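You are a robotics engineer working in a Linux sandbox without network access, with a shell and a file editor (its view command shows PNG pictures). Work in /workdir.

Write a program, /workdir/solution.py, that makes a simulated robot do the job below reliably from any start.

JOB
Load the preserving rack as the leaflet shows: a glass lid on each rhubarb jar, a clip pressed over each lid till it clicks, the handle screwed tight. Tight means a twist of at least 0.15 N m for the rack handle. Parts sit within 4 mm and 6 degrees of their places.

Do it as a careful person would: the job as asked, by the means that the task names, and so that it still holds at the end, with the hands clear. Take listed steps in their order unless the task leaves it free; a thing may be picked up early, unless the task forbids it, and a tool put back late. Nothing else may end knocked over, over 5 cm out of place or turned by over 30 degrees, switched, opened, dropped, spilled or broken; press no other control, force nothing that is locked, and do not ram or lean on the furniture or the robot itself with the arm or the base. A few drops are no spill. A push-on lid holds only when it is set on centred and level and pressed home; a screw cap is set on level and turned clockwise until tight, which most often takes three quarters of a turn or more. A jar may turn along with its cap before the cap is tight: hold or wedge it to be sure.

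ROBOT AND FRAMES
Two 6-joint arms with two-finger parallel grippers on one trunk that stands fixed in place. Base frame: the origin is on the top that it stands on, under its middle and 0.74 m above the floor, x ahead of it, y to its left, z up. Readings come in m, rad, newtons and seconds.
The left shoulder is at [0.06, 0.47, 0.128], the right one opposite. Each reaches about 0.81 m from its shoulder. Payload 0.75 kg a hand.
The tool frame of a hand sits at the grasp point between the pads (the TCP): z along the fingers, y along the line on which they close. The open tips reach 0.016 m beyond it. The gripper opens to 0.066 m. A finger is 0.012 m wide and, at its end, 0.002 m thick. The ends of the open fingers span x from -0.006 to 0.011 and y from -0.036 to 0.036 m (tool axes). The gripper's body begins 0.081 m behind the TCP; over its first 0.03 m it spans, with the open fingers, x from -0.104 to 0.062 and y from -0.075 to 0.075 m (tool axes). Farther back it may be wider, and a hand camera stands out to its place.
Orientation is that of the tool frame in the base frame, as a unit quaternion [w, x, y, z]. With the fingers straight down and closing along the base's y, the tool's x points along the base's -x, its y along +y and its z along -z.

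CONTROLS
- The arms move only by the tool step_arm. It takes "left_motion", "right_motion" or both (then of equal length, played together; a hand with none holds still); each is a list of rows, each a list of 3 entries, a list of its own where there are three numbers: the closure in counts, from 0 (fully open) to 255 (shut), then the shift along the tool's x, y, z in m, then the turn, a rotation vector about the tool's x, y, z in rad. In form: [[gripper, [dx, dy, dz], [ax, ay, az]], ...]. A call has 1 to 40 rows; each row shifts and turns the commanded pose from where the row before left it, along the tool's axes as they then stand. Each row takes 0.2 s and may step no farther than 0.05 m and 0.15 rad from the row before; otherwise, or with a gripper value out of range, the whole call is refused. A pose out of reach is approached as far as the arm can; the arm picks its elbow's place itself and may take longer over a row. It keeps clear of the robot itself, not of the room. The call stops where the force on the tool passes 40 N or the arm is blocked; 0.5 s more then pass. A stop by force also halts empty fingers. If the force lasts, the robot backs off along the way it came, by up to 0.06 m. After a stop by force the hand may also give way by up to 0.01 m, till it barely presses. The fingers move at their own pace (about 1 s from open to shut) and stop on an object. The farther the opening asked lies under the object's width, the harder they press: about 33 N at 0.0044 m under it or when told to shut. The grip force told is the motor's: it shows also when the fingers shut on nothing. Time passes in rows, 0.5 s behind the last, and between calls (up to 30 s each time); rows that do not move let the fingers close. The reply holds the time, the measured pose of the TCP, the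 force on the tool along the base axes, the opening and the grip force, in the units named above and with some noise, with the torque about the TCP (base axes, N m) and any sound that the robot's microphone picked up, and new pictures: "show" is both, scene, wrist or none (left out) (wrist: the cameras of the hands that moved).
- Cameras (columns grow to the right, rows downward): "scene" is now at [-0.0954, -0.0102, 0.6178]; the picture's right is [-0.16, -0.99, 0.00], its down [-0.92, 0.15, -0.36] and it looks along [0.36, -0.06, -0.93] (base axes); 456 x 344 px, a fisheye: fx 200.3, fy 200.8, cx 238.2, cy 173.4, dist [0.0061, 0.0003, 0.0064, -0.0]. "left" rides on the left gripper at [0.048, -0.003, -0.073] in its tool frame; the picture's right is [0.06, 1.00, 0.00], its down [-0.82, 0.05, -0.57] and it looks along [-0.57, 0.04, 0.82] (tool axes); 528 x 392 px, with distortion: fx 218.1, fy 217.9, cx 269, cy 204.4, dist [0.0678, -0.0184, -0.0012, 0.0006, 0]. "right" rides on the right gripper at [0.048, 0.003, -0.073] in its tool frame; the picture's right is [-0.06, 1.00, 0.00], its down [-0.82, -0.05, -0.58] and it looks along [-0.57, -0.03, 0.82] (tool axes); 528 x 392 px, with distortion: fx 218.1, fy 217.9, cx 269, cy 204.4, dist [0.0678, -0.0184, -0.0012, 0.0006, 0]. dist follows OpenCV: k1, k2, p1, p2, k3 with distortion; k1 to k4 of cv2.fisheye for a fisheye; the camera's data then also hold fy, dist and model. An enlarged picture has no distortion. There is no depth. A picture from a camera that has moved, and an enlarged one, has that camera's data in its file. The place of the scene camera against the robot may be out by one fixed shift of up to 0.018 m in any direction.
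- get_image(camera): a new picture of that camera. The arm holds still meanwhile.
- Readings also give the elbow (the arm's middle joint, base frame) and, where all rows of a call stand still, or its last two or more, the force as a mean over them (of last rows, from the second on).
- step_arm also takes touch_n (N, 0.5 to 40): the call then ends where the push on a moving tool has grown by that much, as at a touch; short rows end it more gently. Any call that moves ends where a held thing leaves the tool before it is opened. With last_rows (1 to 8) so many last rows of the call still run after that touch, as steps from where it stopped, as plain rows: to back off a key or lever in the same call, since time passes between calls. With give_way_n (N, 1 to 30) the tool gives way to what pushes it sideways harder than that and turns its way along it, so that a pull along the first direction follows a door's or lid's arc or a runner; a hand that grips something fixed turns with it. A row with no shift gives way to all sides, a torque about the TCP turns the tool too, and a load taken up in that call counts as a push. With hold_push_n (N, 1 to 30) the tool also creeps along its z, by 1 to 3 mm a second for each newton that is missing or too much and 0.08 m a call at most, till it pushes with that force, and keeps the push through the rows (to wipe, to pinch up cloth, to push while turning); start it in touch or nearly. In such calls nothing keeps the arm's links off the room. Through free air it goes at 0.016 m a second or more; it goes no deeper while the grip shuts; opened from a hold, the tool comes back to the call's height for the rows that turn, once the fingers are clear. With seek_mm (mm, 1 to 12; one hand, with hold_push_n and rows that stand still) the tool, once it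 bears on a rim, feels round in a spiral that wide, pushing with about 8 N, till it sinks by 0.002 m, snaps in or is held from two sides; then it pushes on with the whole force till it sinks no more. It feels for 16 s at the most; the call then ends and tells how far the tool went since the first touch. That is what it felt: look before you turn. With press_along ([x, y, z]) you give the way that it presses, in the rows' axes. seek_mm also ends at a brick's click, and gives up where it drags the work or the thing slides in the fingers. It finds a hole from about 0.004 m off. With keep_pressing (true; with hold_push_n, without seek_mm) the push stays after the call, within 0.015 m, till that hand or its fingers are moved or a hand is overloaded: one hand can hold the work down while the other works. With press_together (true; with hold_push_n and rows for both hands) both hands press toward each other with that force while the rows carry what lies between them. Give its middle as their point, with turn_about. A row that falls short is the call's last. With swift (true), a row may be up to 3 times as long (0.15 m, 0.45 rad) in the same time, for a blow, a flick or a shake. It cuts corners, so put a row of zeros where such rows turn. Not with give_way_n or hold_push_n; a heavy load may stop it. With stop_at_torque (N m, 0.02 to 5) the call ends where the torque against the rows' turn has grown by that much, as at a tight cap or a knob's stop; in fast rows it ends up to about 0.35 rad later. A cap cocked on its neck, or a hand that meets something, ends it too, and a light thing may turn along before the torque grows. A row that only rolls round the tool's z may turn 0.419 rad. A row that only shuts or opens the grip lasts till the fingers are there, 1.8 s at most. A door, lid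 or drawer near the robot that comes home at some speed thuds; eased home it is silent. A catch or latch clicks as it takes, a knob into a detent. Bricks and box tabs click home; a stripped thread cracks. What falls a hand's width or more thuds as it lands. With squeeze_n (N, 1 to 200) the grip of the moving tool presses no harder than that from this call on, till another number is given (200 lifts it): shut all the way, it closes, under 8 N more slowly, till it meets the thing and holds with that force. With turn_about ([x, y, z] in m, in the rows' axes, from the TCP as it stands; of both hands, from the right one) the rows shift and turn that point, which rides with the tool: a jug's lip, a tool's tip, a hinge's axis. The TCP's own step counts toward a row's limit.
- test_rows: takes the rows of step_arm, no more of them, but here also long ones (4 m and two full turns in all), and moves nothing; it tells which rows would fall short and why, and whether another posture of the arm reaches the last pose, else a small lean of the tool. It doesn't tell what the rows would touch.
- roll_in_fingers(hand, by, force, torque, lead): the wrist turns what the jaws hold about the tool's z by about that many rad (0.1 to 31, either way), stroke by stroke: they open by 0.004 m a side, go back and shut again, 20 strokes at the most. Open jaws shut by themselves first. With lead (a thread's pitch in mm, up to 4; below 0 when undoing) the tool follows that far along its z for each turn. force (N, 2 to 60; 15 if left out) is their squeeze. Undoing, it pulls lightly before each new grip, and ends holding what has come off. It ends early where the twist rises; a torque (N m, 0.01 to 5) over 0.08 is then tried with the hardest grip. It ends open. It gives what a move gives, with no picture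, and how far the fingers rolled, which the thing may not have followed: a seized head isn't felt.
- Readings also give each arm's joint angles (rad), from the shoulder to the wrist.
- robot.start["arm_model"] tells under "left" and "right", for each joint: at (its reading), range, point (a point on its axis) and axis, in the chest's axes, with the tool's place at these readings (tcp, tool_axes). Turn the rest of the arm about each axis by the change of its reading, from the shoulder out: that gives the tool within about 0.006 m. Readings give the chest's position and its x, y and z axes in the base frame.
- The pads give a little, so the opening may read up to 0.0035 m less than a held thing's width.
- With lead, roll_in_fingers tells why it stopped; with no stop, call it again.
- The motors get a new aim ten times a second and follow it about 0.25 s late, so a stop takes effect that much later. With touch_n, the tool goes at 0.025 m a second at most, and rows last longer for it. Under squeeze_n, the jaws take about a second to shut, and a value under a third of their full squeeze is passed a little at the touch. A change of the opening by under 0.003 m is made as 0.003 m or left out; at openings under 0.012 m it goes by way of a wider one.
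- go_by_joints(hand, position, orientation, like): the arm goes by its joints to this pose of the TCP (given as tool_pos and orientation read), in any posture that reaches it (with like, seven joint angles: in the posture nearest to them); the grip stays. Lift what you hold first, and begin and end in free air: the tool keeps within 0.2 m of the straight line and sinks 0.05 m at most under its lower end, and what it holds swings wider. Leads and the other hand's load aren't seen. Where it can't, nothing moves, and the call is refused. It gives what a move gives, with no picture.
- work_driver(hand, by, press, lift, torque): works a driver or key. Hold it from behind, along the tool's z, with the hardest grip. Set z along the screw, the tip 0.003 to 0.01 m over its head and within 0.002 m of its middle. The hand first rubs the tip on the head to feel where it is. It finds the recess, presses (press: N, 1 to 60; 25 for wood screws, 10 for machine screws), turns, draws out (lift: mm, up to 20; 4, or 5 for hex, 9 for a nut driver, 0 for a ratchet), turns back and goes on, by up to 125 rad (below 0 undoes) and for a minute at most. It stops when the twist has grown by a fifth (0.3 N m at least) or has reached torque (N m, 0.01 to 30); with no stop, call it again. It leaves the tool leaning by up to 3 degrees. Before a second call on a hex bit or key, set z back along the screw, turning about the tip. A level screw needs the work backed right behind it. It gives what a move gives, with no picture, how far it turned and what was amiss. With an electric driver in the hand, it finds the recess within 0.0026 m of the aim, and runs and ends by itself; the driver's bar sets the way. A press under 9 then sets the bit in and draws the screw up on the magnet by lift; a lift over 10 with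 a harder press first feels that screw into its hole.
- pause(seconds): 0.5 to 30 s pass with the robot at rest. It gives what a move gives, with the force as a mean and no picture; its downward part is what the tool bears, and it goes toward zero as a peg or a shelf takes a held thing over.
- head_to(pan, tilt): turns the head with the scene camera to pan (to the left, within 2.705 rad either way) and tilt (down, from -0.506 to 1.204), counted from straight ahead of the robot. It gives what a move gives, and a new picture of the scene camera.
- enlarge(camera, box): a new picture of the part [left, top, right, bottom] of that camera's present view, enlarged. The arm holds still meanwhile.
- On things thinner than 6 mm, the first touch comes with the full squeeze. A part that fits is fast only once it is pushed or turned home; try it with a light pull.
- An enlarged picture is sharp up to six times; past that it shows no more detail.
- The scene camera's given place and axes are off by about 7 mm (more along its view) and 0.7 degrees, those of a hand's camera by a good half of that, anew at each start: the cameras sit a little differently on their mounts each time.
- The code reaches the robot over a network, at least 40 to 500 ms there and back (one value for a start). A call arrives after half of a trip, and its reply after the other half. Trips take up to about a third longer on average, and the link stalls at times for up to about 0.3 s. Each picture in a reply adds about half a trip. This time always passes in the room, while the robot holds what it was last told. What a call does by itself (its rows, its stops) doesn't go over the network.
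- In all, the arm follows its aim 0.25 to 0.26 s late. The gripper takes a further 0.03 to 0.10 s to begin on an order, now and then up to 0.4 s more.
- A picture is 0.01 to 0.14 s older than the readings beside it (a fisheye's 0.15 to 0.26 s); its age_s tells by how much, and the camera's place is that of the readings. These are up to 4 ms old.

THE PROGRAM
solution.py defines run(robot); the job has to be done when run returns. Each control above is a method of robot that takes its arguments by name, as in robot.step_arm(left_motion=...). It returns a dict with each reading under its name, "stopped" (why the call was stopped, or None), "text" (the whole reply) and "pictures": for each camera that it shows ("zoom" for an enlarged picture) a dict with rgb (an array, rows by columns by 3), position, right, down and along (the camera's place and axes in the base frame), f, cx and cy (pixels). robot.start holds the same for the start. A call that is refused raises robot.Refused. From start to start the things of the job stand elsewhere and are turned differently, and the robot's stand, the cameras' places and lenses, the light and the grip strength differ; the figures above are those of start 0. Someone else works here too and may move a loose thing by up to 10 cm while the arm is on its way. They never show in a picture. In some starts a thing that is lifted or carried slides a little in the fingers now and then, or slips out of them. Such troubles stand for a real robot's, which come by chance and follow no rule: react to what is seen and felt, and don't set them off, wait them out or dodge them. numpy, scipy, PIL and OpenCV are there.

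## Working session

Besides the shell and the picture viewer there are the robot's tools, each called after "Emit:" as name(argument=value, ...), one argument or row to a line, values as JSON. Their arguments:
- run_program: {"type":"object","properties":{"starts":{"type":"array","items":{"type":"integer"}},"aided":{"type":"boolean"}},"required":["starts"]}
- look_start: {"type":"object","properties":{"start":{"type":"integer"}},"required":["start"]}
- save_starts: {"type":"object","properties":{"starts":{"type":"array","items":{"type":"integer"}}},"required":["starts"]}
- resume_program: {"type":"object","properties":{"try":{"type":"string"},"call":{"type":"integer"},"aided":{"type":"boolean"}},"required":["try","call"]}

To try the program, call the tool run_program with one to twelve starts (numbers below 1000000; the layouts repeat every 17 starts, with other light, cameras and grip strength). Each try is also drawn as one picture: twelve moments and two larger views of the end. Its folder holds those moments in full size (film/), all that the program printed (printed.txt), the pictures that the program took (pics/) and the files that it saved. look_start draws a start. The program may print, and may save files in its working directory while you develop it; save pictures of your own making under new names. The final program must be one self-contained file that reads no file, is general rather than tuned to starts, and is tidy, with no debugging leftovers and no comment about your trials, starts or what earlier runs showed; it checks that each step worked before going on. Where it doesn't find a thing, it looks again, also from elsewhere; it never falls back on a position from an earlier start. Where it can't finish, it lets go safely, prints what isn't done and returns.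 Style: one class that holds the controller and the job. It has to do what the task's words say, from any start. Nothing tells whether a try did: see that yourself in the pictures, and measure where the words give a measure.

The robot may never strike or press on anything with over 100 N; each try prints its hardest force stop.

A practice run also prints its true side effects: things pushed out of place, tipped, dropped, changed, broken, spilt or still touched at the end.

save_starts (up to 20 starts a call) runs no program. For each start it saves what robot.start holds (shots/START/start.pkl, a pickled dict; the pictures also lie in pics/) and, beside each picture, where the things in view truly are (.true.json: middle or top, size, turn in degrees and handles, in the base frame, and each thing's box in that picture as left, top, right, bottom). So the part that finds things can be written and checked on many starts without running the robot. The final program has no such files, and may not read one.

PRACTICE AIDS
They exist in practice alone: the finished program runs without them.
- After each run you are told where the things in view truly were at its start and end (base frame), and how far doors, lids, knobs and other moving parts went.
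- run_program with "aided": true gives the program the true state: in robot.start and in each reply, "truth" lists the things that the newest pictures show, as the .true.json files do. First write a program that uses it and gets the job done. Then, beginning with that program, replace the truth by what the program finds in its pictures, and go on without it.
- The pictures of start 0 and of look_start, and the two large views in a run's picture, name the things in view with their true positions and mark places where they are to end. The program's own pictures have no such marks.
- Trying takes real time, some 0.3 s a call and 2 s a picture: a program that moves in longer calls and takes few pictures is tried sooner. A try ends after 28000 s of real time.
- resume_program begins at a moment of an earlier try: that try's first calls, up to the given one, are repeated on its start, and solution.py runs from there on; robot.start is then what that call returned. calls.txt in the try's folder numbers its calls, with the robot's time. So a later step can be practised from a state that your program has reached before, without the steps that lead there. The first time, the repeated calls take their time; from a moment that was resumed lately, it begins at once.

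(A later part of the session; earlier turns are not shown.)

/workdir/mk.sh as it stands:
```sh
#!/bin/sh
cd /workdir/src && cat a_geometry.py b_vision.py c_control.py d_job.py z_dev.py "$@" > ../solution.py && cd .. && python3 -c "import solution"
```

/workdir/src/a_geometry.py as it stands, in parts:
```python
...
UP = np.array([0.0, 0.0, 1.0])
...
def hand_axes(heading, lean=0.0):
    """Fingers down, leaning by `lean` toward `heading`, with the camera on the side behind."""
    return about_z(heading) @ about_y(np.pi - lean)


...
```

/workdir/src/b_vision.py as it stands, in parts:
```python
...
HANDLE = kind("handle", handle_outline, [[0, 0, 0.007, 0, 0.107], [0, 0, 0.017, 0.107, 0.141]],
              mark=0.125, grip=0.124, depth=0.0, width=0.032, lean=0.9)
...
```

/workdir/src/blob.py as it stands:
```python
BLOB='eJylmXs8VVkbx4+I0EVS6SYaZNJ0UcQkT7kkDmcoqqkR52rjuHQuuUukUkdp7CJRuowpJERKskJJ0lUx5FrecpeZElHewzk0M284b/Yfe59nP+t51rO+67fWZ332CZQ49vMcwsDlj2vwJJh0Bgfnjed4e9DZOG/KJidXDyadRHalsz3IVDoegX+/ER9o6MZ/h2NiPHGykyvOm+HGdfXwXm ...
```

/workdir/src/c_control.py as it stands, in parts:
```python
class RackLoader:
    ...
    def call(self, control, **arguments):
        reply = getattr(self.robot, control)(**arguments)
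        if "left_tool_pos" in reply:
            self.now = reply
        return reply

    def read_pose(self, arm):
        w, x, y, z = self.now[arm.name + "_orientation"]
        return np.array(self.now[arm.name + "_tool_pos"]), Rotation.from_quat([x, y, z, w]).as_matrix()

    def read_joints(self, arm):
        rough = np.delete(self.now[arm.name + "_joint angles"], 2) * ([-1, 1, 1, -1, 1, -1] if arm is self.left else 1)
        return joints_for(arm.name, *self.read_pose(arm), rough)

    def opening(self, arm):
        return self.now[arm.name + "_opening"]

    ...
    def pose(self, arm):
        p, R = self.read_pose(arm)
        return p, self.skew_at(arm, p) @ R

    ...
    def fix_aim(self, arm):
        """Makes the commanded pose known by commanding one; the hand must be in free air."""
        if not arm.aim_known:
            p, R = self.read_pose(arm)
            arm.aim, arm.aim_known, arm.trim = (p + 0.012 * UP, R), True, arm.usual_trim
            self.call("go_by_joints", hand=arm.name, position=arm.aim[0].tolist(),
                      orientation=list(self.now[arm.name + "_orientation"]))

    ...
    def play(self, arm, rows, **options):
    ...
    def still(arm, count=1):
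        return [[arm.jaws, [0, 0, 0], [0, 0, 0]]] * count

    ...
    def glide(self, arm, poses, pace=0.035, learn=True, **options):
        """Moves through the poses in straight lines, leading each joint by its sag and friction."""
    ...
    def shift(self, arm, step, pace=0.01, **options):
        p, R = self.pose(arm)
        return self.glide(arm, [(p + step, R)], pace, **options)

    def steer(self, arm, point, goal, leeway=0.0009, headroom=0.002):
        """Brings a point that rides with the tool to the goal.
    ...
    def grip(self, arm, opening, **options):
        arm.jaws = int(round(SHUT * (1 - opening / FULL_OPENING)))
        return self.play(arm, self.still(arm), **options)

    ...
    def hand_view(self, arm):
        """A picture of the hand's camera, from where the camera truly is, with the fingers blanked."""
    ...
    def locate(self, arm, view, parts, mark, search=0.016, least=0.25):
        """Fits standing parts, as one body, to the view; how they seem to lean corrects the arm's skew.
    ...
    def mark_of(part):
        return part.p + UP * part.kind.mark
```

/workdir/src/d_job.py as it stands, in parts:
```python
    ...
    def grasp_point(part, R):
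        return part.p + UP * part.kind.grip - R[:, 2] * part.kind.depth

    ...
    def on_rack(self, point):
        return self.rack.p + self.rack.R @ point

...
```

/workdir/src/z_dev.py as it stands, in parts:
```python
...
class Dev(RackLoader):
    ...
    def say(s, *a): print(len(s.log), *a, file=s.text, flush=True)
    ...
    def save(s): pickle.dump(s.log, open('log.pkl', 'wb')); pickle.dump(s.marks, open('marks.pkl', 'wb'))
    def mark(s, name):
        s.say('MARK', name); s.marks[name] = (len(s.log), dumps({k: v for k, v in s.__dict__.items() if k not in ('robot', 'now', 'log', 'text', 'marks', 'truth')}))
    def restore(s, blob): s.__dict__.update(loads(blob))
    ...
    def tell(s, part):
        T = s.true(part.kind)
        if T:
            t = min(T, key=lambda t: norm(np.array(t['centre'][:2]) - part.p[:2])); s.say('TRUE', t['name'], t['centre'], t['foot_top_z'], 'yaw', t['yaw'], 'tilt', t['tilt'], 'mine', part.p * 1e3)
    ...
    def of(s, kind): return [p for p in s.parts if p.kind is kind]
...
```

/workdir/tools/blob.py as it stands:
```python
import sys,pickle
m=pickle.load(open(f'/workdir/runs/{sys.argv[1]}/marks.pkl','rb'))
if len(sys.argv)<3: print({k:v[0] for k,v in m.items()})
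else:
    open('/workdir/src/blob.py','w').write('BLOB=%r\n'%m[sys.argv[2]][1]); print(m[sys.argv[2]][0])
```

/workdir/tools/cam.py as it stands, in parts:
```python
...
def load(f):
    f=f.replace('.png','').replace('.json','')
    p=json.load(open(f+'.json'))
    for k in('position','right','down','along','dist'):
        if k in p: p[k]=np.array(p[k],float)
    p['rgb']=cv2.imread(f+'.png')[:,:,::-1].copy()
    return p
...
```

View /tmp/m3.png

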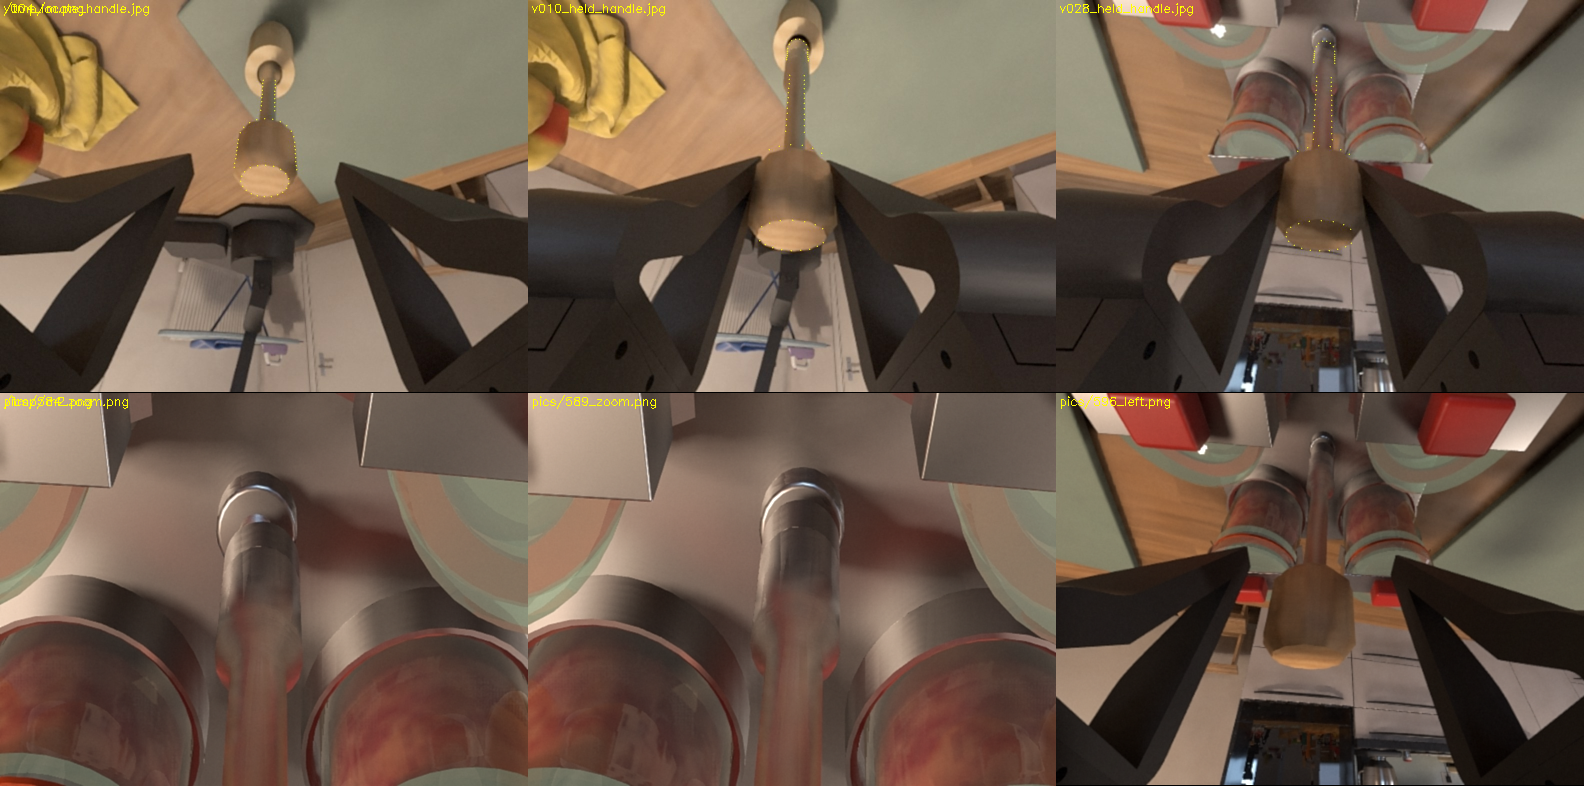

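```bash
cd /workdir && tail -3 runs/016_start3/calls.txt; python3 tools/blob.py 016_start3 free
cat > src/t3.py <<'E'
def run(robot):
    s = Dev(robot); s.restore(BLOB); a = s.left; h = s.of(HANDLE)[0]
    try:
        a.held = None; h.R = np.eye(3); h.p = s.on_rack(UP * 0.020)
        p, R = s.pose(a); heading = np.arctan2(-R[0, 1], R[1, 1])
        s.shift(a, -R[:, 2] * 0.04); s.fix_aim(a)
        R = hand_axes(heading); s.glide(a, [(s.grasp_point(h, R) + UP * 0.045, R)], 0.01)
        v = s.hand_view(a); s.locate(a, v, [s.rack] + s.loaded, s.on_rack(UP * 0.1), 0.012); s.locate(a, v, [h], s.mark_of(h), 0.012); s.tell(h); s.tell(s.rack)
        s.say('knob vs rack', (h.p - s.on_rack(UP * 0.02)) * 1e3)
        s.steer(a, np.zeros(3), s.grasp_point(h, R) + UP * 0.025); s.steer(a, np.zeros(3), s.grasp_point(h, R))
        s.hand_view(a); s.play(a, s.still(a)); s.mark('upright')
        for k in range(3):
            r = s.call('roll_in_fingers', hand='left', by=12.0, force=15, torque=0.25, lead=1.0)
            s.say('torque', r['left_wrist_torque'], r['left_ft_force'], s.opening(a), s.pose(a)[0] * 1e3, r['time_s'], r['left_joint angles']); s.hand_view(a); s.tell(h); s.tell(s.rack)
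        s.say([t for t in s.truth if 'handle' in t['name'] or t['name'] == 'preserving rack'])
    finally: s.save()
E
./mk.sh blob.py t3.py
```

```text
544 731.1 s step_arm
545 731.3 s get_image
546 732.2 s step_arm
45
```

Emit:
resume_program(
  try="016_start3",
  call=546,
  aided=true,
)

```text
start 3: the program ran to its end; ended at 859 s after 17 calls; force stops 0; side effects: rack handle is still touched; picture: runs/017_start3/film.png
truly, at the start (base frame, m): preserving rack middle [0.374, 0.111, 0.014], turned 60.0 degrees; rhubarb jar middle [0.159, -0.107, 0.047], turned 48.0 degrees; glass lid middle [0.582, 0.156, 0.018], turned 39.0 degrees; rhubarb jar middle [0.249, -0.06, 0.047], turned 16.0 degrees; glass lid middle [0.647, 0.222, 0.018], turned 39.0 degrees; rhubarb jar middle [0.207, -0.214, 0.047], turned 61.0 degrees; glass lid middle [0.522, 0.23, 0.018], turned 39.0 degrees; rhubarb jar middle [0.302, -0.157, 0.047], turned 28.0 degrees; glass lid middle [0.587, 0.296, 0.018], turned 39.0 degrees; spring clip middle [0.746, 0.263, 0.029], turned 43.0 degrees; spring clip middle [0.707, 0.311, 0.029], turned 34.0 degrees; spring clip middle [0.668, 0.36, 0.029], turned 41.0 degrees; spring clip middle [0.629, 0.408, 0.029], turned 36.0 degrees; rack handle middle [0.052, -0.129, 0.08], turned 36.0 degrees; preserving rack leaflet middle [0.257, 0.342, 0.133], turned 37.0 degrees; lid board middle [0.606, 0.285, 0.005], turned 39.0 degrees
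truly, at the end (base frame, m): preserving rack middle [0.374, 0.11, 0.014], turned 60.0 degrees; rhubarb jar middle [0.436, 0.128, 0.045], turned 88.0 degrees; glass lid middle [0.435, 0.128, 0.085], turned 29.0 degrees; rhubarb jar middle [0.358, 0.171, 0.045], turned 34.0 degrees; glass lid middle [0.358, 0.172, 0.085], turned 17.0 degrees; rhubarb jar middle [0.39, 0.05, 0.045], turned 86.0 degrees; glass lid middle [0.39, 0.051, 0.085], turned 8.0 degrees; rhubarb jar middle [0.313, 0.094, 0.045], turned 57.0 degrees; glass lid middle [0.313, 0.094, 0.085], turned -1.0 degrees; spring clip middle [0.358, 0.171, 0.088], turned 57.0 degrees; spring clip middle [0.436, 0.128, 0.088], turned 57.0 degrees; spring clip middle [0.313, 0.094, 0.088], turned 58.0 degrees; spring clip middle [0.39, 0.05, 0.088], turned 59.0 degrees; rack handle middle [0.374, 0.11, 0.09], turned -88.0 degrees; lid board middle [0.621, 0.29, 0.005], turned 39.0 degrees; jar board middle [0.186, -0.143, 0.025], turned 36.0 degrees
```

```bash
cd /workdir && grep -v "stops so far" runs/017_start3/notes.txt | cut -c1-700; cat runs/017_start3/printed.txt
```

```text
1   glide [-13.6  -4.5  37.3] err [-0.8  1.3  0.2] trim [-1.1  1.2 -5.4 -2.1  2.4  2.4] F [-0.2 -0.1 -7.2]
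2   glide [15.7  3.  18.8] err [-1.9  0.9 -0. ] trim [ -1.9   6.6 -15.2   0.9   6.9  -0. ] F [-11.5  11.5  -6.8]
3 locate rack shift [-2.  -3.3  3.1] turn [ 0.1  0.8 -1.5] q 0.49 skew [ 4.2 -1.7  0. ]
3 locate handle shift [-2.5 -4.9  2.2] turn [-0.2 -0.7 -1.2] q 0.22 skew [ 4.5 -2.   0. ]
3 TRUE rack handle [0.374, 0.11, 0.091] [0.02, 0.161] yaw 92.0 tilt 0 mine [377.9 119.3  17. ]
3 TRUE preserving rack [0.374, 0.11, 0.014] [0.0, 0.027] yaw 60.0 tilt 0 mine [376.6 115.9   0.1]
3 knob vs rack [ 1.3  3.4 -3.1]
4   glide [  1.9  -0.9 -20. ] err [1.7 0.6 1.6] trim [-3.4  2.2 -3.   1.7  2.   3.4] F [ 2.2 -1.9  6.2]
5   glide [-1.7 -0.6 -0. ] err [-0.1 -0.8 -1. ] trim [-1.5  3.3 -7.9  1.3  6.8  0.8] F [ 1.4 -0.7  3.1]
6   glide [  0.1   0.8 -25.6] err [ 1.  -0.6  0.9] trim [-0.1 -3.7  6.3  1.3 -5.  -2.9] F [ 1.1 -3.   5.2]
7   glide [-1.   0.6  0. ] err [-1.4  0.2 -1.8] trim [-0.2 -4.4  1.1 -0.1 -6.3 -2.7] F [-0.4  0.2  2.2]
8   glide [ 1.4 -0.2 -0. ] err [-0.2  0.4 -1.8] trim [-0.7 -4.5 -4.7 -1.  -0.3 -2. ] F [ 1.5 -2.1  2.4]
9   glide [ 0.2 -0.4  2.7] err [-0.5  0.4 -0.2] trim [-1.7 -2.8 -8.  -1.   1.4 -3. ] F [-7.9  8.5 -5.1]
11 MARK upright
12 STOPPED the force on the tool changed by as much as was asked; the commanded pose is now the measured one
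12 TEXT stopped: the force on the tool changed by as much as was asked; the commanded pose is now the measured one
12 TEXT fingers rolled: 3.054
12 TEXT strokes: 3
12 torque [-0.16, -0.16, 0.03] [-7.8, 8.4, -6.6] 0.066 [376.  116.2 172. ] 797.3 [0.815, 0.457, 0.0, 1.114, 0.065, 1.628, -3.058]
13 TRUE rack handle [0.374, 0.11, 0.09] [0.02, 0.161] yaw -85.0 tilt 0 mine [377.9 119.3  17. ]
13 TRUE preserving rack [0.374, 0.11, 0.014] [0.0, 0.027] yaw 60.0 tilt 0 mine [376.6 115.9   0.1]
14 STOPPED the arm has no room for the strokes
14 TEXT fingers rolled: 0.052
14 TEXT strokes: 3
14 TEXT stopped: the arm has no room for the strokes
14 torque [0.01, 0.0, 0.03] [2.6, -1.5, 0.8] 0.0311 [373.5 115.3 172.9] 829.4 [0.82, 0.456, 0.0, 1.114, 0.063, 1.634, -2.882]
15 TRUE rack handle [0.374, 0.11, 0.09] [0.02, 0.161] yaw -86.0 tilt 0 mine [377.9 119.3  17. ]
15 TRUE preserving rack [0.374, 0.11, 0.014] [0.0, 0.027] yaw 60.0 tilt 0 mine [376.6 115.9   0.1]
16 STOPPED the arm has no room for the strokes
16 TEXT fingers rolled: 0.052
16 TEXT strokes: 3
16 TEXT stopped: the arm has no room for the strokes
16 torque [0.03, 0.02, 0.08] [-1.1, 1.0, -0.1] 0.0306 [372.3 116.4 172.9] 858.9 [0.82, 0.454, 0.0, 1.117, 0.063, 1.637, -3.04]
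17 TRUE rack handle [0.374, 0.11, 0.09] [0.02, 0.161] yaw -88.0 tilt 0 mine [377.9 119.3  17. ]
17 TRUE preserving rack [0.374, 0.11, 0.014] [0.0, 0.027] yaw 60.0 tilt 0 mine [376.6 115.9   0.1]
17 [{'name': 'preserving rack', 'centre': [0.374, 0.11, 0.014], 'size': [0.166, 0.166, 0.027], 'yaw': 60.0, 'tilt': 0, 'foot_top_z': [0.0, 0.027]}, {'name': 'rack handle', 'centre': [0.374, 0.11, 0.09], 'size': [0.032, 0.032, 0.141], 'yaw': -88.0, 'tilt': 0, 'foot_top_z': [0.02, 0.161]}]
```

```bash
cd /workdir && python3 - <<'E'
import pickle
L=pickle.load(open('runs/017_start3/log.pkl','rb'))
print(L[10][2]['left_joint angles'], L[10][2]['time_s']); print(L[11][2]['text']); print([k for k in L[11][2]])
s=pickle.load(open('shots/3/start.pkl','rb')); print([(j['range']) for j in s['arm_model']['left']['joints']] if 'joints' in s['arm_model']['left'] else s['arm_model']['left'])
E
python3 tools/blob.py 017_start3 upright
cat > src/t3.py <<'E'
def run(robot):
    s = Dev(robot); s.restore(BLOB); a = s.left; h = s.of(HANDLE)[0]
    def roll(angle, **k):
        n = int(np.ceil(abs(angle) / 0.4)); return s.play(a, [[a.jaws, [0, 0, 0], [0, 0, angle / n]]] * n + s.still(a, 2), **k)
    try:
        done = False
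        for stroke in range(4):
            s.grip(a, 0.05); roll(-2.6 - s.read_joints(a)[5]); s.grip(a, 0, squeeze_n=20)
            for k in range(13):
                r = roll(0.4); s.say(stroke, 'q5 %.2f' % s.read_joints(a)[5], 'T', r['left_wrist_torque'], r['left_ft_force'], s.opening(a), r['left_finger_force'], s.pose(a)[0] * 1e3)
                if k % 3 == 0 or abs(r['left_wrist_torque'][2]) > 0.12: s.hand_view(a); s.say([(t['yaw'], t['centre']) for t in s.truth if 'handle' in t['name'] or t['name'] == 'preserving rack'])
                if abs(r['left_wrist_torque'][2]) > 0.15: done += 1
                if done > 2: break
            if done > 2: break
        s.grip(a, 0.05); s.hand_view(a); s.tell(h); s.tell(s.rack); s.call('enlarge', camera='left', box=[190, 0, 350, 120])
    finally: s.save()
E
./mk.sh blob.py t3.py
```

```text
[0.803, 0.449, 0.0, 1.227, 0.073, 1.511, 0.239] 745.2
time_s: 797.3
left_tool_pos: [0.376, 0.1162, 0.172]
left_orientation: [0.017, 0.933, -0.358, -0.041]
left_ft_force: [-7.8, 8.4, -6.6]
left_wrist_torque: [-0.16, -0.16, 0.03]
left_opening: 0.066
left_finger_force: 0.2
left_joint angles: [0.815, 0.457, 0.0, 1.114, 0.065, 1.628, -3.058]
left_elbow: [0.188, 0.3349, 0.3711]
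right_tool_pos: [0.3597, -0.4693, 0.2404]
right_orientation: [0.012, -0.001, 1.0, 0.022]
right_ft_force: [-0.4, 0.3, -0.1]
right_wrist_torque: [0.04, -0.03, -0.03]
right_opening: 0.066
right_finger_force: 0.0
right_joint angles: [-0.028, -0.213, 0.0, 1.763, 0.045, 1.569, -0.03]
right_elbow: [0.0549, -0.4698, 0.434]
chest position: [-0.0, -0.0, 0.128]
chest axes: [[1.0, 0.0, 0.0], [0.0, 1.0, 0.0], [0.0, 0.0, 1.0]]
head pan, tilt: [-0.047, 1.011]
stops so far: 1, the hardest at 43 N
stopped: the force on the tool changed by as much as was asked; the commanded pose is now the measured one
fingers rolled: 3.054
strokes: 3
['stopped', 'text', 'time_s', 'left_tool_pos', 'left_orientation', 'left_ft_force', 'left_wrist_torque', 'left_opening', 'left_finger_force', 'left_joint angles', 'left_elbow', 'right_tool_pos', 'right_orientation', 'right_ft_force', 'right_wrist_torque', 'right_opening', 'right_finger_force', 'right_joint angles', 'right_elbow', 'chest position', 'chest axes', 'head pan, tilt', 'stops so far', 'fingers rolled', 'strokes', 'truth']
{'at': [0.66043, -0.07592, 0.0, 1.5893, 0.00332, 1.63904, 0.66288], 'range': [[-3.05433, 3.05433], [-1.81514, 1.22173], [0.0, 0.0], [0.03491, 3.10669], [-3.05433, 3.05433], [-1.8326, 2.19911], [-3.05433, 3.05433]], 'point': [[0.06, 0.47, -0.048], [0.06, 0.47, 0.0], [0.06, 0.47, 0.0], [0.0889, 0.4475, 0.3037], [0.2466, 0.3251, 0.3152], [0.3255, 0.2638, 0.3209], [0.3244, 0.2642, 0.2162]], 'axis': [[0.0, 0.0, -1.0], [0.6134, 0.7898, 0.0], [0.0, 0.0, 0.0], [0.6134, 0.7898, 0.0], [-0.7885, 0.6124, -0.0574], [0.6135, 0.7897, -0.0034], [0.0106, -0.004, 0.9999]], 'slides': [False, False, False, False, False, False, False], 'tcp': [0.3234, 0.2646, 0.1212], 'tool_axes': [[-0.9999, -0.0032, 0.0098], [-0.0031, 1.0, 0.004], [-0.0098, 0.004, -0.9999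]]}
11
```

Emit:
resume_program(
  try="017_start3",
  call=557,
  aided=true,
)

```text
start 3: the program ran to its end; ended at 842 s after 87 calls; force stops 0; side effects: none; picture: runs/018_start3/film.png
truly, at the start (base frame, m): preserving rack middle [0.374, 0.111, 0.014], turned 60.0 degrees; rhubarb jar middle [0.159, -0.107, 0.047], turned 48.0 degrees; glass lid middle [0.582, 0.156, 0.018], turned 39.0 degrees; rhubarb jar middle [0.249, -0.06, 0.047], turned 16.0 degrees; glass lid middle [0.647, 0.222, 0.018], turned 39.0 degrees; rhubarb jar middle [0.207, -0.214, 0.047], turned 61.0 degrees; glass lid middle [0.522, 0.23, 0.018], turned 39.0 degrees; rhubarb jar middle [0.302, -0.157, 0.047], turned 28.0 degrees; glass lid middle [0.587, 0.296, 0.018], turned 39.0 degrees; spring clip middle [0.746, 0.263, 0.029], turned 43.0 degrees; spring clip middle [0.707, 0.311, 0.029], turned 34.0 degrees; spring clip middle [0.668, 0.36, 0.029], turned 41.0 degrees; spring clip middle [0.629, 0.408, 0.029], turned 36.0 degrees; rack handle middle [0.052, -0.129, 0.08], turned 36.0 degrees; preserving rack leaflet middle [0.257, 0.342, 0.133], turned 37.0 degrees; lid board middle [0.606, 0.285, 0.005], turned 39.0 degrees
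truly, at the end (base frame, m): preserving rack middle [0.375, 0.11, 0.014], turned 60.0 degrees; rhubarb jar middle [0.436, 0.128, 0.045], turned 88.0 degrees; glass lid middle [0.436, 0.128, 0.085], turned 29.0 degrees; rhubarb jar middle [0.358, 0.171, 0.045], turned 34.0 degrees; glass lid middle [0.358, 0.172, 0.085], turned 17.0 degrees; rhubarb jar middle [0.39, 0.05, 0.045], turned 86.0 degrees; glass lid middle [0.39, 0.051, 0.085], turned 8.0 degrees; rhubarb jar middle [0.314, 0.094, 0.045], turned 57.0 degrees; glass lid middle [0.313, 0.094, 0.085], turned -1.0 degrees; spring clip middle [0.358, 0.171, 0.088], turned 57.0 degrees; spring clip middle [0.436, 0.128, 0.088], turned 57.0 degrees; spring clip middle [0.314, 0.094, 0.088], turned 58.0 degrees; spring clip middle [0.39, 0.05, 0.088], turned 59.0 degrees; rack handle middle [0.375, 0.11, 0.087], turned -12.0 degrees; lid board middle [0.621, 0.29, 0.005], turned 39.0 degrees; jar board middle [0.186, -0.143, 0.025], turned 36.0 degrees
```

```bash
cd /workdir && grep -v "stops so far" runs/018_start3/notes.txt | cut -c1-200; cat runs/018_start3/printed.txt
```

```text
4 0 q5 -2.21 T [-0.28, 0.05, 0.09] [-10.1, 8.2, 0.6] 0.0304 18.3 [374.  115.3 143.1]
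5 [(60.0, [0.374, 0.11, 0.014]), (69.0, [0.374, 0.11, 0.091])]
6 0 q5 -1.81 T [0.17, 0.13, 0.04] [-10.4, 6.5, -0.1] 0.0301 17.9 [374.  115.4 143. ]
7 0 q5 -1.41 T [0.27, 0.15, 0.02] [-5.9, 1.5, 0.3] 0.0301 18.0 [374.1 115.4 142.9]
8 0 q5 -1.01 T [0.05, -0.07, 0.09] [-11.8, 7.5, 0.5] 0.0301 18.4 [374.2 115.3 142.8]
9 [(60.0, [0.374, 0.11, 0.014]), (0.0, [0.374, 0.11, 0.09])]
10 0 q5 -0.61 T [-0.02, -0.02, 0.02] [-5.4, 1.7, 0.5] 0.029 17.9 [374.3 115.  141.7]
11 0 q5 -0.21 T [0.24, 0.07, 0.03] [-2.2, -3.2, 0.1] 0.029 19.9 [374.3 114.9 141.4]
12 0 q5 0.19 T [0.15, 0.0, 0.04] [-4.1, -2.1, 0.0] 0.0288 19.0 [374.1 114.8 141.2]
13 [(60.0, [0.374, 0.11, 0.014]), (-69.0, [0.374, 0.11, 0.09])]
14 0 q5 0.59 T [-0.09, -0.13, 0.08] [-1.9, -2.0, -0.8] 0.0288 19.0 [374.  114.8 141.1]
15 0 q5 0.99 T [-0.19, -0.32, 0.06] [-6.5, 1.6, 0.2] 0.0288 18.9 [373.9 114.8 141. ]
16 0 q5 1.39 T [0.16, 0.2, 0.05] [1.5, -5.5, 4.9] 0.0288 18.7 [373.7 114.8 140.8]
17 [(60.0, [0.374, 0.11, 0.014]), (-138.0, [0.374, 0.11, 0.09])]
18 0 q5 1.79 T [0.25, 0.22, 0.06] [3.5, -8.8, 8.5] 0.0285 19.0 [373.7 114.9 140.6]
19 0 q5 2.19 T [-0.02, -0.05, 0.07] [-3.0, -0.9, 0.5] 0.0285 19.1 [373.7 114.9 140.3]
20 0 q5 2.60 T [-0.1, -0.21, 0.05] [-9.4, 5.0, 0.4] 0.0285 18.3 [373.8 115.  140.1]
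21 [(60.0, [0.374, 0.11, 0.014]), (153.0, [0.374, 0.11, 0.09])]
25 1 q5 -2.21 T [-0.2, -0.14, 0.09] [-9.3, 5.5, 0.3] 0.0292 17.4 [373.9 115.  140.6]
26 [(60.0, [0.374, 0.11, 0.014]), (131.0, [0.375, 0.11, 0.09])]
27 1 q5 -1.81 T [0.09, 0.18, 0.02] [-4.6, 1.0, 1.0] 0.0292 16.8 [374.  115.  140.5]
28 1 q5 -1.40 T [-0.11, -0.07, 0.09] [-10.2, 4.2, -1.0] 0.0292 19.7 [374.1 115.  140.4]
29 1 q5 -1.01 T [0.26, 0.27, 0.03] [-0.2, -5.1, 3.2] 0.0292 19.1 [374.2 115.2 140.3]
30 [(60.0, [0.374, 0.11, 0.014]), (62.0, [0.375, 0.11, 0.089])]
31 1 q5 -0.61 T [-0.08, -0.23, 0.1] [-13.1, 8.7, -4.4] 0.029 19.3 [374.2 115.1 140.1]
32 1 q5 -0.21 T [0.3, 0.11, 0.03] [3.5, -8.3, 5.8] 0.029 19.3 [374.2 115.  139.8]
33 1 q5 0.20 T [0.24, 0.03, 0.01] [0.1, -5.5, 1.2] 0.029 18.6 [374.1 114.8 139.5]
34 [(60.0, [0.374, 0.11, 0.014]), (-7.0, [0.375, 0.11, 0.089])]
35 1 q5 0.59 T [0.05, -0.26, 0.04] [-4.1, -1.1, -0.3] 0.0288 18.6 [374.1 114.8 139.3]
36 1 q5 0.99 T [-0.22, -0.3, 0.05] [-7.4, 0.3, 0.1] 0.0288 18.5 [374.  114.8 139.2]
37 1 q5 1.39 T [-0.2, 0.02, 0.09] [-5.3, 0.7, -0.3] 0.0288 18.8 [373.9 114.8 139.1]
38 [(60.0, [0.374, 0.11, 0.014]), (-75.0, [0.375, 0.11, 0.089])]
39 1 q5 1.80 T [0.39, 0.27, 0.05] [1.4, -6.9, 3.7] 0.0288 18.7 [373.9 115.  139. ]
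40 1 q5 2.19 T [0.27, 0.22, 0.04] [-1.7, -3.4, -0.3] 0.0288 18.7 [373.7 115.1 139.2]
41 1 q5 2.59 T [0.35, 0.17, -0.02] [0.5, -5.6, 0.4] 0.0288 18.3 [373.8 115.1 138.9]
42 [(60.0, [0.374, 0.11, 0.014]), (-144.0, [0.375, 0.11, 0.089])]
46 2 q5 -2.21 T [-0.05, -0.23, 0.06] [-3.7, -1.7, 0.6] 0.0308 19.3 [374.  113.9 141.7]
47 [(60.0, [0.374, 0.11, 0.014]), (-164.0, [0.375, 0.11, 0.089])]
48 2 q5 -1.80 T [-0.23, -0.34, 0.12] [-8.6, 3.7, 0.0] 0.0308 18.7 [373.6 113.9 141.7]
49 2 q5 -1.41 T [0.01, -0.03, 0.04] [-0.9, -4.8, 4.1] 0.0308 19.4 [373.2 114.2 141.6]
50 2 q5 -1.00 T [-0.12, -0.01, 0.03] [-4.5, -0.8, 3.2] 0.0308 19.3 [373.2 114.4 141.7]
51 [(60.0, [0.375, 0.11, 0.014]), (127.0, [0.375, 0.11, 0.088])]
52 2 q5 -0.61 T [-0.09, 0.01, 0.1] [-6.9, 1.9, 0.4] 0.0308 19.0 [373.2 114.9 141.8]
53 2 q5 -0.20 T [-0.12, -0.15, 0.06] [-8.7, 3.8, -1.0] 0.0308 19.1 [373.5 115.5 141.9]
54 2 q5 0.19 T [-0.17, -0.18, 0.08] [-10.0, 7.0, -5.1] 0.0308 18.8 [373.8 115.7 141.9]
55 [(60.0, [0.375, 0.11, 0.014]), (58.0, [0.375, 0.11, 0.088])]
56 2 q5 0.60 T [0.09, -0.13, 0.05] [-4.5, 1.0, -0.4] 0.0308 19.1 [374.3 115.8 141.6]
57 2 q5 1.00 T [-0.16, -0.19, 0.12] [-14.1, 6.9, -0.1] 0.0308 18.6 [374.6 115.7 141.6]
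58 2 q5 1.40 T [0.1, 0.01, 0.02] [-7.6, 2.6, 0.0] 0.0308 18.8 [374.6 115.7 141.4]
59 [(60.0, [0.375, 0.11, 0.014]), (-12.0, [0.375, 0.11, 0.088])]
60 2 q5 1.79 T [0.29, 0.36, 0.06] [-1.8, -1.1, 2.4] 0.0308 19.3 [374.8 115.5 141.3]
61 2 q5 2.19 T [0.31, 0.32, 0.04] [-1.5, -2.5, 1.4] 0.0308 19.1 [374.9 115.3 141.3]
62 2 q5 2.60 T [0.09, -0.08, 0.02] [-7.1, 2.5, -0.2] 0.0308 18.5 [374.8 114.8 141.5]
63 [(60.0, [0.375, 0.11, 0.014]), (-81.0, [0.375, 0.11, 0.088])]
67 3 q5 -2.20 T [-0.31, -0.3, 0.09] [-10.0, 5.0, -2.4] 0.0299 18.6 [374.  114.2 139.2]
68 [(60.0, [0.375, 0.11, 0.014]), (-99.0, [0.375, 0.11, 0.088])]
69 3 q5 -1.80 T [-0.33, -0.33, 0.1] [-10.7, 8.1, -3.1] 0.0299 18.7 [373.4 114.6 139. ]
70 3 q5 -1.41 T [-0.43, -0.26, 0.11] [-12.2, 9.6, -6.5] 0.0299 18.1 [373.2 114.9 138.9]
71 3 q5 -1.00 T [-0.06, -0.12, 0.06] [-9.0, 4.2, -1.1] 0.0297 18.4 [373.5 115.  138.9]
72 [(60.0, [0.375, 0.11, 0.014]), (-167.0, [0.375, 0.11, 0.087])]
73 3 q5 -0.60 T [-0.05, 0.0, 0.07] [-6.1, 2.8, -0.5] 0.0297 18.2 [373.6 115.3 138.7]
74 3 q5 -0.20 T [0.27, 0.17, 0.04] [-0.8, -4.0, -0.6] 0.0297 17.3 [373.7 115.4 138.4]
75 3 q5 0.19 T [0.28, -0.04, 0.02] [-6.2, 2.4, -0.5] 0.0294 17.3 [373.7 115.3 138.1]
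76 [(60.0, [0.375, 0.11, 0.014]), (125.0, [0.375, 0.11, 0.087])]
77 3 q5 0.59 T [-0.03, -0.27, 0.08] [-7.9, 5.6, -2.0] 0.0294 17.5 [373.9 115.4 137.9]
78 3 q5 1.00 T [-0.05, -0.3, 0.08] [-7.8, 3.4, -1.0] 0.0294 17.0 [374.1 115.3 137.7]
79 3 q5 1.40 T [-0.08, -0.15, 0.06] [-6.4, 2.6, 0.5] 0.0294 19.8 [374.6 115.6 137.7]
80 [(60.0, [0.375, 0.11, 0.014]), (56.0, [0.375, 0.11, 0.087])]
81 3 q5 1.79 T [0.28, 0.44, 0.04] [1.8, -5.0, 1.5] 0.0294 20.0 [374.8 115.5 137.5]
82 3 q5 2.19 T [0.03, -0.03, 0.07] [-7.9, 5.0, -3.6] 0.0294 20.1 [374.8 115.4 137.4]
83 3 q5 2.59 T [0.08, -0.19, 0.07] [-10.2, 6.1, -5.0] 0.0292 19.8 [374.9 115.1 137.3]
84 [(60.0, [0.375, 0.11, 0.014]), (-12.0, [0.375, 0.111, 0.087])]
86 TRUE rack handle [0.375, 0.11, 0.087] [0.016, 0.157] yaw -12.0 tilt 0 mine [377.9 119.3  17. ]
86 TRUE preserving rack [0.375, 0.11, 0.014] [0.0, 0.027] yaw 60.0 tilt 0 mine [376.6 115.9   0.1]
87 TEXT 3.36 times; it has an f, cx and cy of its own
```

```bash
cd /workdir && python3 - <<'E'
import pickle,numpy as np
from scipy.spatial.transform import Rotation
L=pickle.load(open('runs/018_start3/log.pkl','rb'))
o=[]
for c,k,r,_ in L:
    if c=='step_arm':
        w,x,y,z=r['left_orientation']; R=Rotation.from_quat([x,y,z,w]).as_matrix(); o.append(round(float(R[:,2]@r['left_wrist_torque']),3))
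print(o); print(L[5][2]['text'][-500:]); print(L[5][2].keys())
E
cat > src/t3.py <<'E'
def run(robot):
    s = Dev(robot); s.restore(BLOB); a = s.left; h = s.of(HANDLE)[0]; a.jaws = 60
    def roll(angle, **k):
        n = int(np.ceil(abs(angle) / 0.4)); return s.play(a, [[a.jaws, [0, 0, 0], [0, 0, angle / n]]] * n + s.still(a, 2), **k)
    try:
        done = False
        for stroke in range(2):
            s.grip(a, 0.05); roll(-2.6 - s.read_joints(a)[5]); s.grip(a, 0, squeeze_n=200)
            for k in range(26):
                r = roll(0.2); T = s.read_pose(a)[1][:, 2] @ r['left_wrist_torque']; s.say(stroke, 'q5 %.2f' % s.read_joints(a)[5], 'T %.3f' % T, r['left_ft_force'], s.opening(a), r['left_finger_force'], s.pose(a)[0] * 1e3)
                if k % 6 == 0 or abs(T) > 0.11: s.hand_view(a); s.say([(t['yaw'], t['centre']) for t in s.truth if 'handle' in t['name'] or t['name'] == 'preserving rack'])
                if abs(T) > 0.15: done += 1
                if done > 5: break
            if done > 5: break
        s.grip(a, 0.05); s.hand_view(a); s.tell(h); s.tell(s.rack); s.call('enlarge', camera='left', box=[190, 0, 350, 120])
    finally: s.save()
E
./mk.sh blob.py t3.py; tail -3 runs/018_start3/calls.txt
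```

```text
[0.035, 0.011, -0.044, -0.065, -0.058, -0.048, -0.093, -0.018, -0.053, -0.054, -0.068, -0.035, -0.069, -0.088, -0.067, -0.036, -0.026, 0.037, 0.012, -0.068, -0.032, -0.078, -0.06, -0.088, -0.06, -0.033, -0.039, -0.023, -0.071, -0.091, -0.07, -0.015, -0.041, 0.025, -0.012, -0.05, -0.09, -0.04, -0.018, -0.091, -0.046, -0.06, -0.056, -0.102, -0.029, -0.093, -0.075, -0.026, 0.014, 0.021, 0.001, -0.055, -0.062, -0.064, -0.052, -0.065, -0.068, -0.046, -0.073, -0.071, -0.05, -0.074, -0.072, -0.075, -0.059]

right_ft_force: [0.0, -0.2, -1.1]
right_mean force: [-0.02, -0.05, 0.07]
right_wrist_torque: [-0.04, 0.02, -0.02]
right_opening: 0.066
right_finger_force: 0.1
right_joint angles: [-0.028, -0.213, 0.0, 1.763, 0.045, 1.569, -0.03]
right_elbow: [0.0549, -0.4698, 0.434]
left joints allow a turn about the tool's z of: [4.712, -1.222]
chest position: [-0.0, -0.0, 0.128]
chest axes: [[1.0, 0.0, 0.0], [0.0, 1.0, 0.0], [0.0, 0.0, 1.0]]
head pan, tilt: [-0.047, 1.011]
stops so far: 1, the hardest at 43 N
dict_keys(['stopped', 'text', 'time_s', 'left_tool_pos', 'left_orientation', 'left_ft_force', 'left_mean force', 'left_wrist_torque', 'left_opening', 'left_finger_force', 'left_joint angles', 'left_elbow', 'right_tool_pos', 'right_orientation', 'right_ft_force', 'right_mean force', 'right_wrist_torque', 'right_opening', 'right_finger_force', 'right_joint angles', 'right_elbow', "left joints allow a turn about the tool's z of", 'chest position', 'chest axes', 'head pan, tilt', 'stops so far', 'truth'])
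642 841.3 s step_arm
643 841.4 s get_image
644 841.6 s enlarge
```

Emit:
resume_program(
  try="018_start3",
  call=642,
  aided=true,
)

```text
start 3: the program ran to its end; ended at 890 s after 46 calls; force stops 0; side effects: rack handle is still touched; picture: runs/019_start3/film.png
truly, at the start (base frame, m): preserving rack middle [0.374, 0.111, 0.014], turned 60.0 degrees; rhubarb jar middle [0.159, -0.107, 0.047], turned 48.0 degrees; glass lid middle [0.582, 0.156, 0.018], turned 39.0 degrees; rhubarb jar middle [0.249, -0.06, 0.047], turned 16.0 degrees; glass lid middle [0.647, 0.222, 0.018], turned 39.0 degrees; rhubarb jar middle [0.207, -0.214, 0.047], turned 61.0 degrees; glass lid middle [0.522, 0.23, 0.018], turned 39.0 degrees; rhubarb jar middle [0.302, -0.157, 0.047], turned 28.0 degrees; glass lid middle [0.587, 0.296, 0.018], turned 39.0 degrees; spring clip middle [0.746, 0.263, 0.029], turned 43.0 degrees; spring clip middle [0.707, 0.311, 0.029], turned 34.0 degrees; spring clip middle [0.668, 0.36, 0.029], turned 41.0 degrees; spring clip middle [0.629, 0.408, 0.029], turned 36.0 degrees; rack handle middle [0.052, -0.129, 0.08], turned 36.0 degrees; preserving rack leaflet middle [0.257, 0.342, 0.133], turned 37.0 degrees; lid board middle [0.606, 0.285, 0.005], turned 39.0 degrees
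truly, at the end (base frame, m): preserving rack middle [0.369, 0.111, 0.014], turned 55.0 degrees; rhubarb jar middle [0.432, 0.123, 0.045], turned 84.0 degrees; glass lid middle [0.431, 0.124, 0.085], turned 25.0 degrees; rhubarb jar middle [0.357, 0.172, 0.045], turned 30.0 degrees; glass lid middle [0.357, 0.172, 0.085], turned 13.0 degrees; rhubarb jar middle [0.38, 0.049, 0.045], turned 82.0 degrees; glass lid middle [0.38, 0.05, 0.085], turned 3.0 degrees; rhubarb jar middle [0.307, 0.098, 0.045], turned 53.0 degrees; glass lid middle [0.306, 0.099, 0.085], turned -5.0 degrees; spring clip middle [0.357, 0.172, 0.088], turned 53.0 degrees; spring clip middle [0.432, 0.123, 0.088], turned 53.0 degrees; spring clip middle [0.307, 0.098, 0.088], turned 54.0 degrees; spring clip middle [0.38, 0.049, 0.088], turned 54.0 degrees; rack handle middle [0.369, 0.111, 0.086], turned 88.0 degrees; lid board middle [0.621, 0.29, 0.005], turned 39.0 degrees; jar board middle [0.186, -0.143, 0.025], turned 36.0 degrees
```

```bash
cd /workdir && grep -v "stops so far" runs/019_start3/notes.txt | cut -c1-200; cat runs/019_start3/printed.txt
```

```text
4 0 q5 -2.40 T -0.057 [-11.3, 4.6, -5.3] 0.0288 32.8 [374.1 113.8 137.9]
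5 [(60.0, [0.375, 0.11, 0.014]), (-15.0, [0.375, 0.111, 0.087])]
6 0 q5 -2.20 T -0.051 [-5.4, -1.5, -0.1] 0.0285 33.1 [373.9 113.8 137.8]
7 0 q5 -2.00 T -0.078 [-9.1, 3.1, -2.4] 0.0285 32.6 [373.6 113.6 137.5]
8 0 q5 -1.80 T -0.054 [0.4, -6.2, 0.2] 0.0285 33.0 [373.3 113.7 137.4]
9 0 q5 -1.60 T -0.067 [0.1, -4.0, 0.5] 0.0285 32.5 [373.1 113.9 137.4]
10 0 q5 -1.40 T -0.024 [-3.3, -2.3, -0.2] 0.0285 33.2 [372.9 114.1 137.4]
11 0 q5 -1.20 T -0.052 [-1.8, -3.9, 0.0] 0.0285 32.7 [372.8 114.4 137.3]
12 [(60.0, [0.375, 0.11, 0.014]), (-83.0, [0.375, 0.11, 0.086])]
13 0 q5 -1.01 T -0.048 [-5.4, -0.8, -0.2] 0.0285 33.2 [372.8 114.8 137.2]
14 0 q5 -0.80 T -0.062 [0.8, -6.3, 3.4] 0.0283 33.1 [372.8 115.1 137.1]
15 0 q5 -0.60 T -0.071 [-5.4, 1.5, 0.0] 0.0283 32.7 [373.  115.4 137.1]
16 0 q5 -0.40 T -0.063 [-7.6, 3.9, 0.3] 0.0283 33.7 [373.1 115.6 137. ]
17 0 q5 -0.20 T -0.040 [-9.0, 5.2, 0.0] 0.0283 32.4 [373.3 115.8 136.8]
18 0 q5 0.00 T -0.089 [1.4, -5.3, 1.3] 0.0283 33.1 [373.5 116.1 136.6]
19 [(60.0, [0.375, 0.11, 0.014]), (-151.0, [0.375, 0.11, 0.086])]
20 0 q5 0.20 T -0.063 [-8.1, 2.4, 0.5] 0.0283 33.0 [373.7 116.2 136.5]
21 0 q5 0.40 T -0.065 [-3.1, -0.5, -0.3] 0.0283 32.8 [373.9 116.3 136.3]
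22 0 q5 0.60 T -0.055 [-5.7, 0.8, -0.3] 0.0283 32.9 [373.8 116.3 136.3]
23 0 q5 0.80 T -0.083 [-10.9, 7.7, -4.0] 0.0283 33.0 [374.  116.3 136.3]
24 0 q5 1.00 T -0.046 [-4.4, 1.1, -0.2] 0.0283 33.2 [374.3 116.3 136.2]
25 0 q5 1.20 T -0.061 [-13.3, 9.4, -7.8] 0.0283 32.9 [374.9 116.2 136.2]
26 [(60.0, [0.375, 0.11, 0.014]), (141.0, [0.375, 0.11, 0.086])]
27 0 q5 1.40 T -0.049 [-10.6, 7.8, -5.6] 0.0283 33.0 [375.  116.2 136.1]
28 0 q5 1.60 T -0.074 [-3.0, -1.1, 0.3] 0.0283 33.0 [375.2 116.1 136. ]
29 0 q5 1.79 T -0.270 [-2.4, -2.6, 0.0] 0.0283 33.1 [375.3 116.  136. ]
30 [(60.0, [0.375, 0.11, 0.014]), (107.0, [0.375, 0.111, 0.086])]
31 0 q5 1.98 T -0.375 [-10.5, 5.9, -6.5] 0.0283 33.2 [375.3 115.7 135.9]
32 [(59.0, [0.375, 0.11, 0.014]), (96.0, [0.375, 0.111, 0.086])]
33 0 q5 2.17 T -0.578 [-1.3, -4.8, -0.6] 0.0288 32.8 [376.9 115.8 135.6]
34 [(59.0, [0.374, 0.11, 0.014]), (92.0, [0.374, 0.111, 0.086])]
35 0 q5 2.39 T -0.250 [4.5, -9.4, 0.0] 0.0288 33.5 [377.8 115.  135.6]
36 [(58.0, [0.372, 0.111, 0.014]), (91.0, [0.372, 0.111, 0.086])]
37 0 q5 2.57 T -0.435 [-1.8, -3.1, -4.0] 0.0281 33.1 [376.4 113.3 135.6]
38 [(55.0, [0.369, 0.111, 0.014]), (88.0, [0.369, 0.111, 0.086])]
42 1 q5 -2.44 T -0.555 [0.2, -12.0, 0.8] 0.0285 33.9 [369.6 108.9 136.4]
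43 [(55.0, [0.369, 0.111, 0.014]), (88.0, [0.369, 0.111, 0.086])]
45 TRUE rack handle [0.369, 0.111, 0.086] [0.015, 0.156] yaw 88.0 tilt 0 mine [377.9 119.3  17. ]
45 TRUE preserving rack [0.369, 0.111, 0.014] [0.0, 0.027] yaw 55.0 tilt 0 mine [376.6 115.9   0.1]
46 TEXT 3.36 times; it has an f, cx and cy of its own
```

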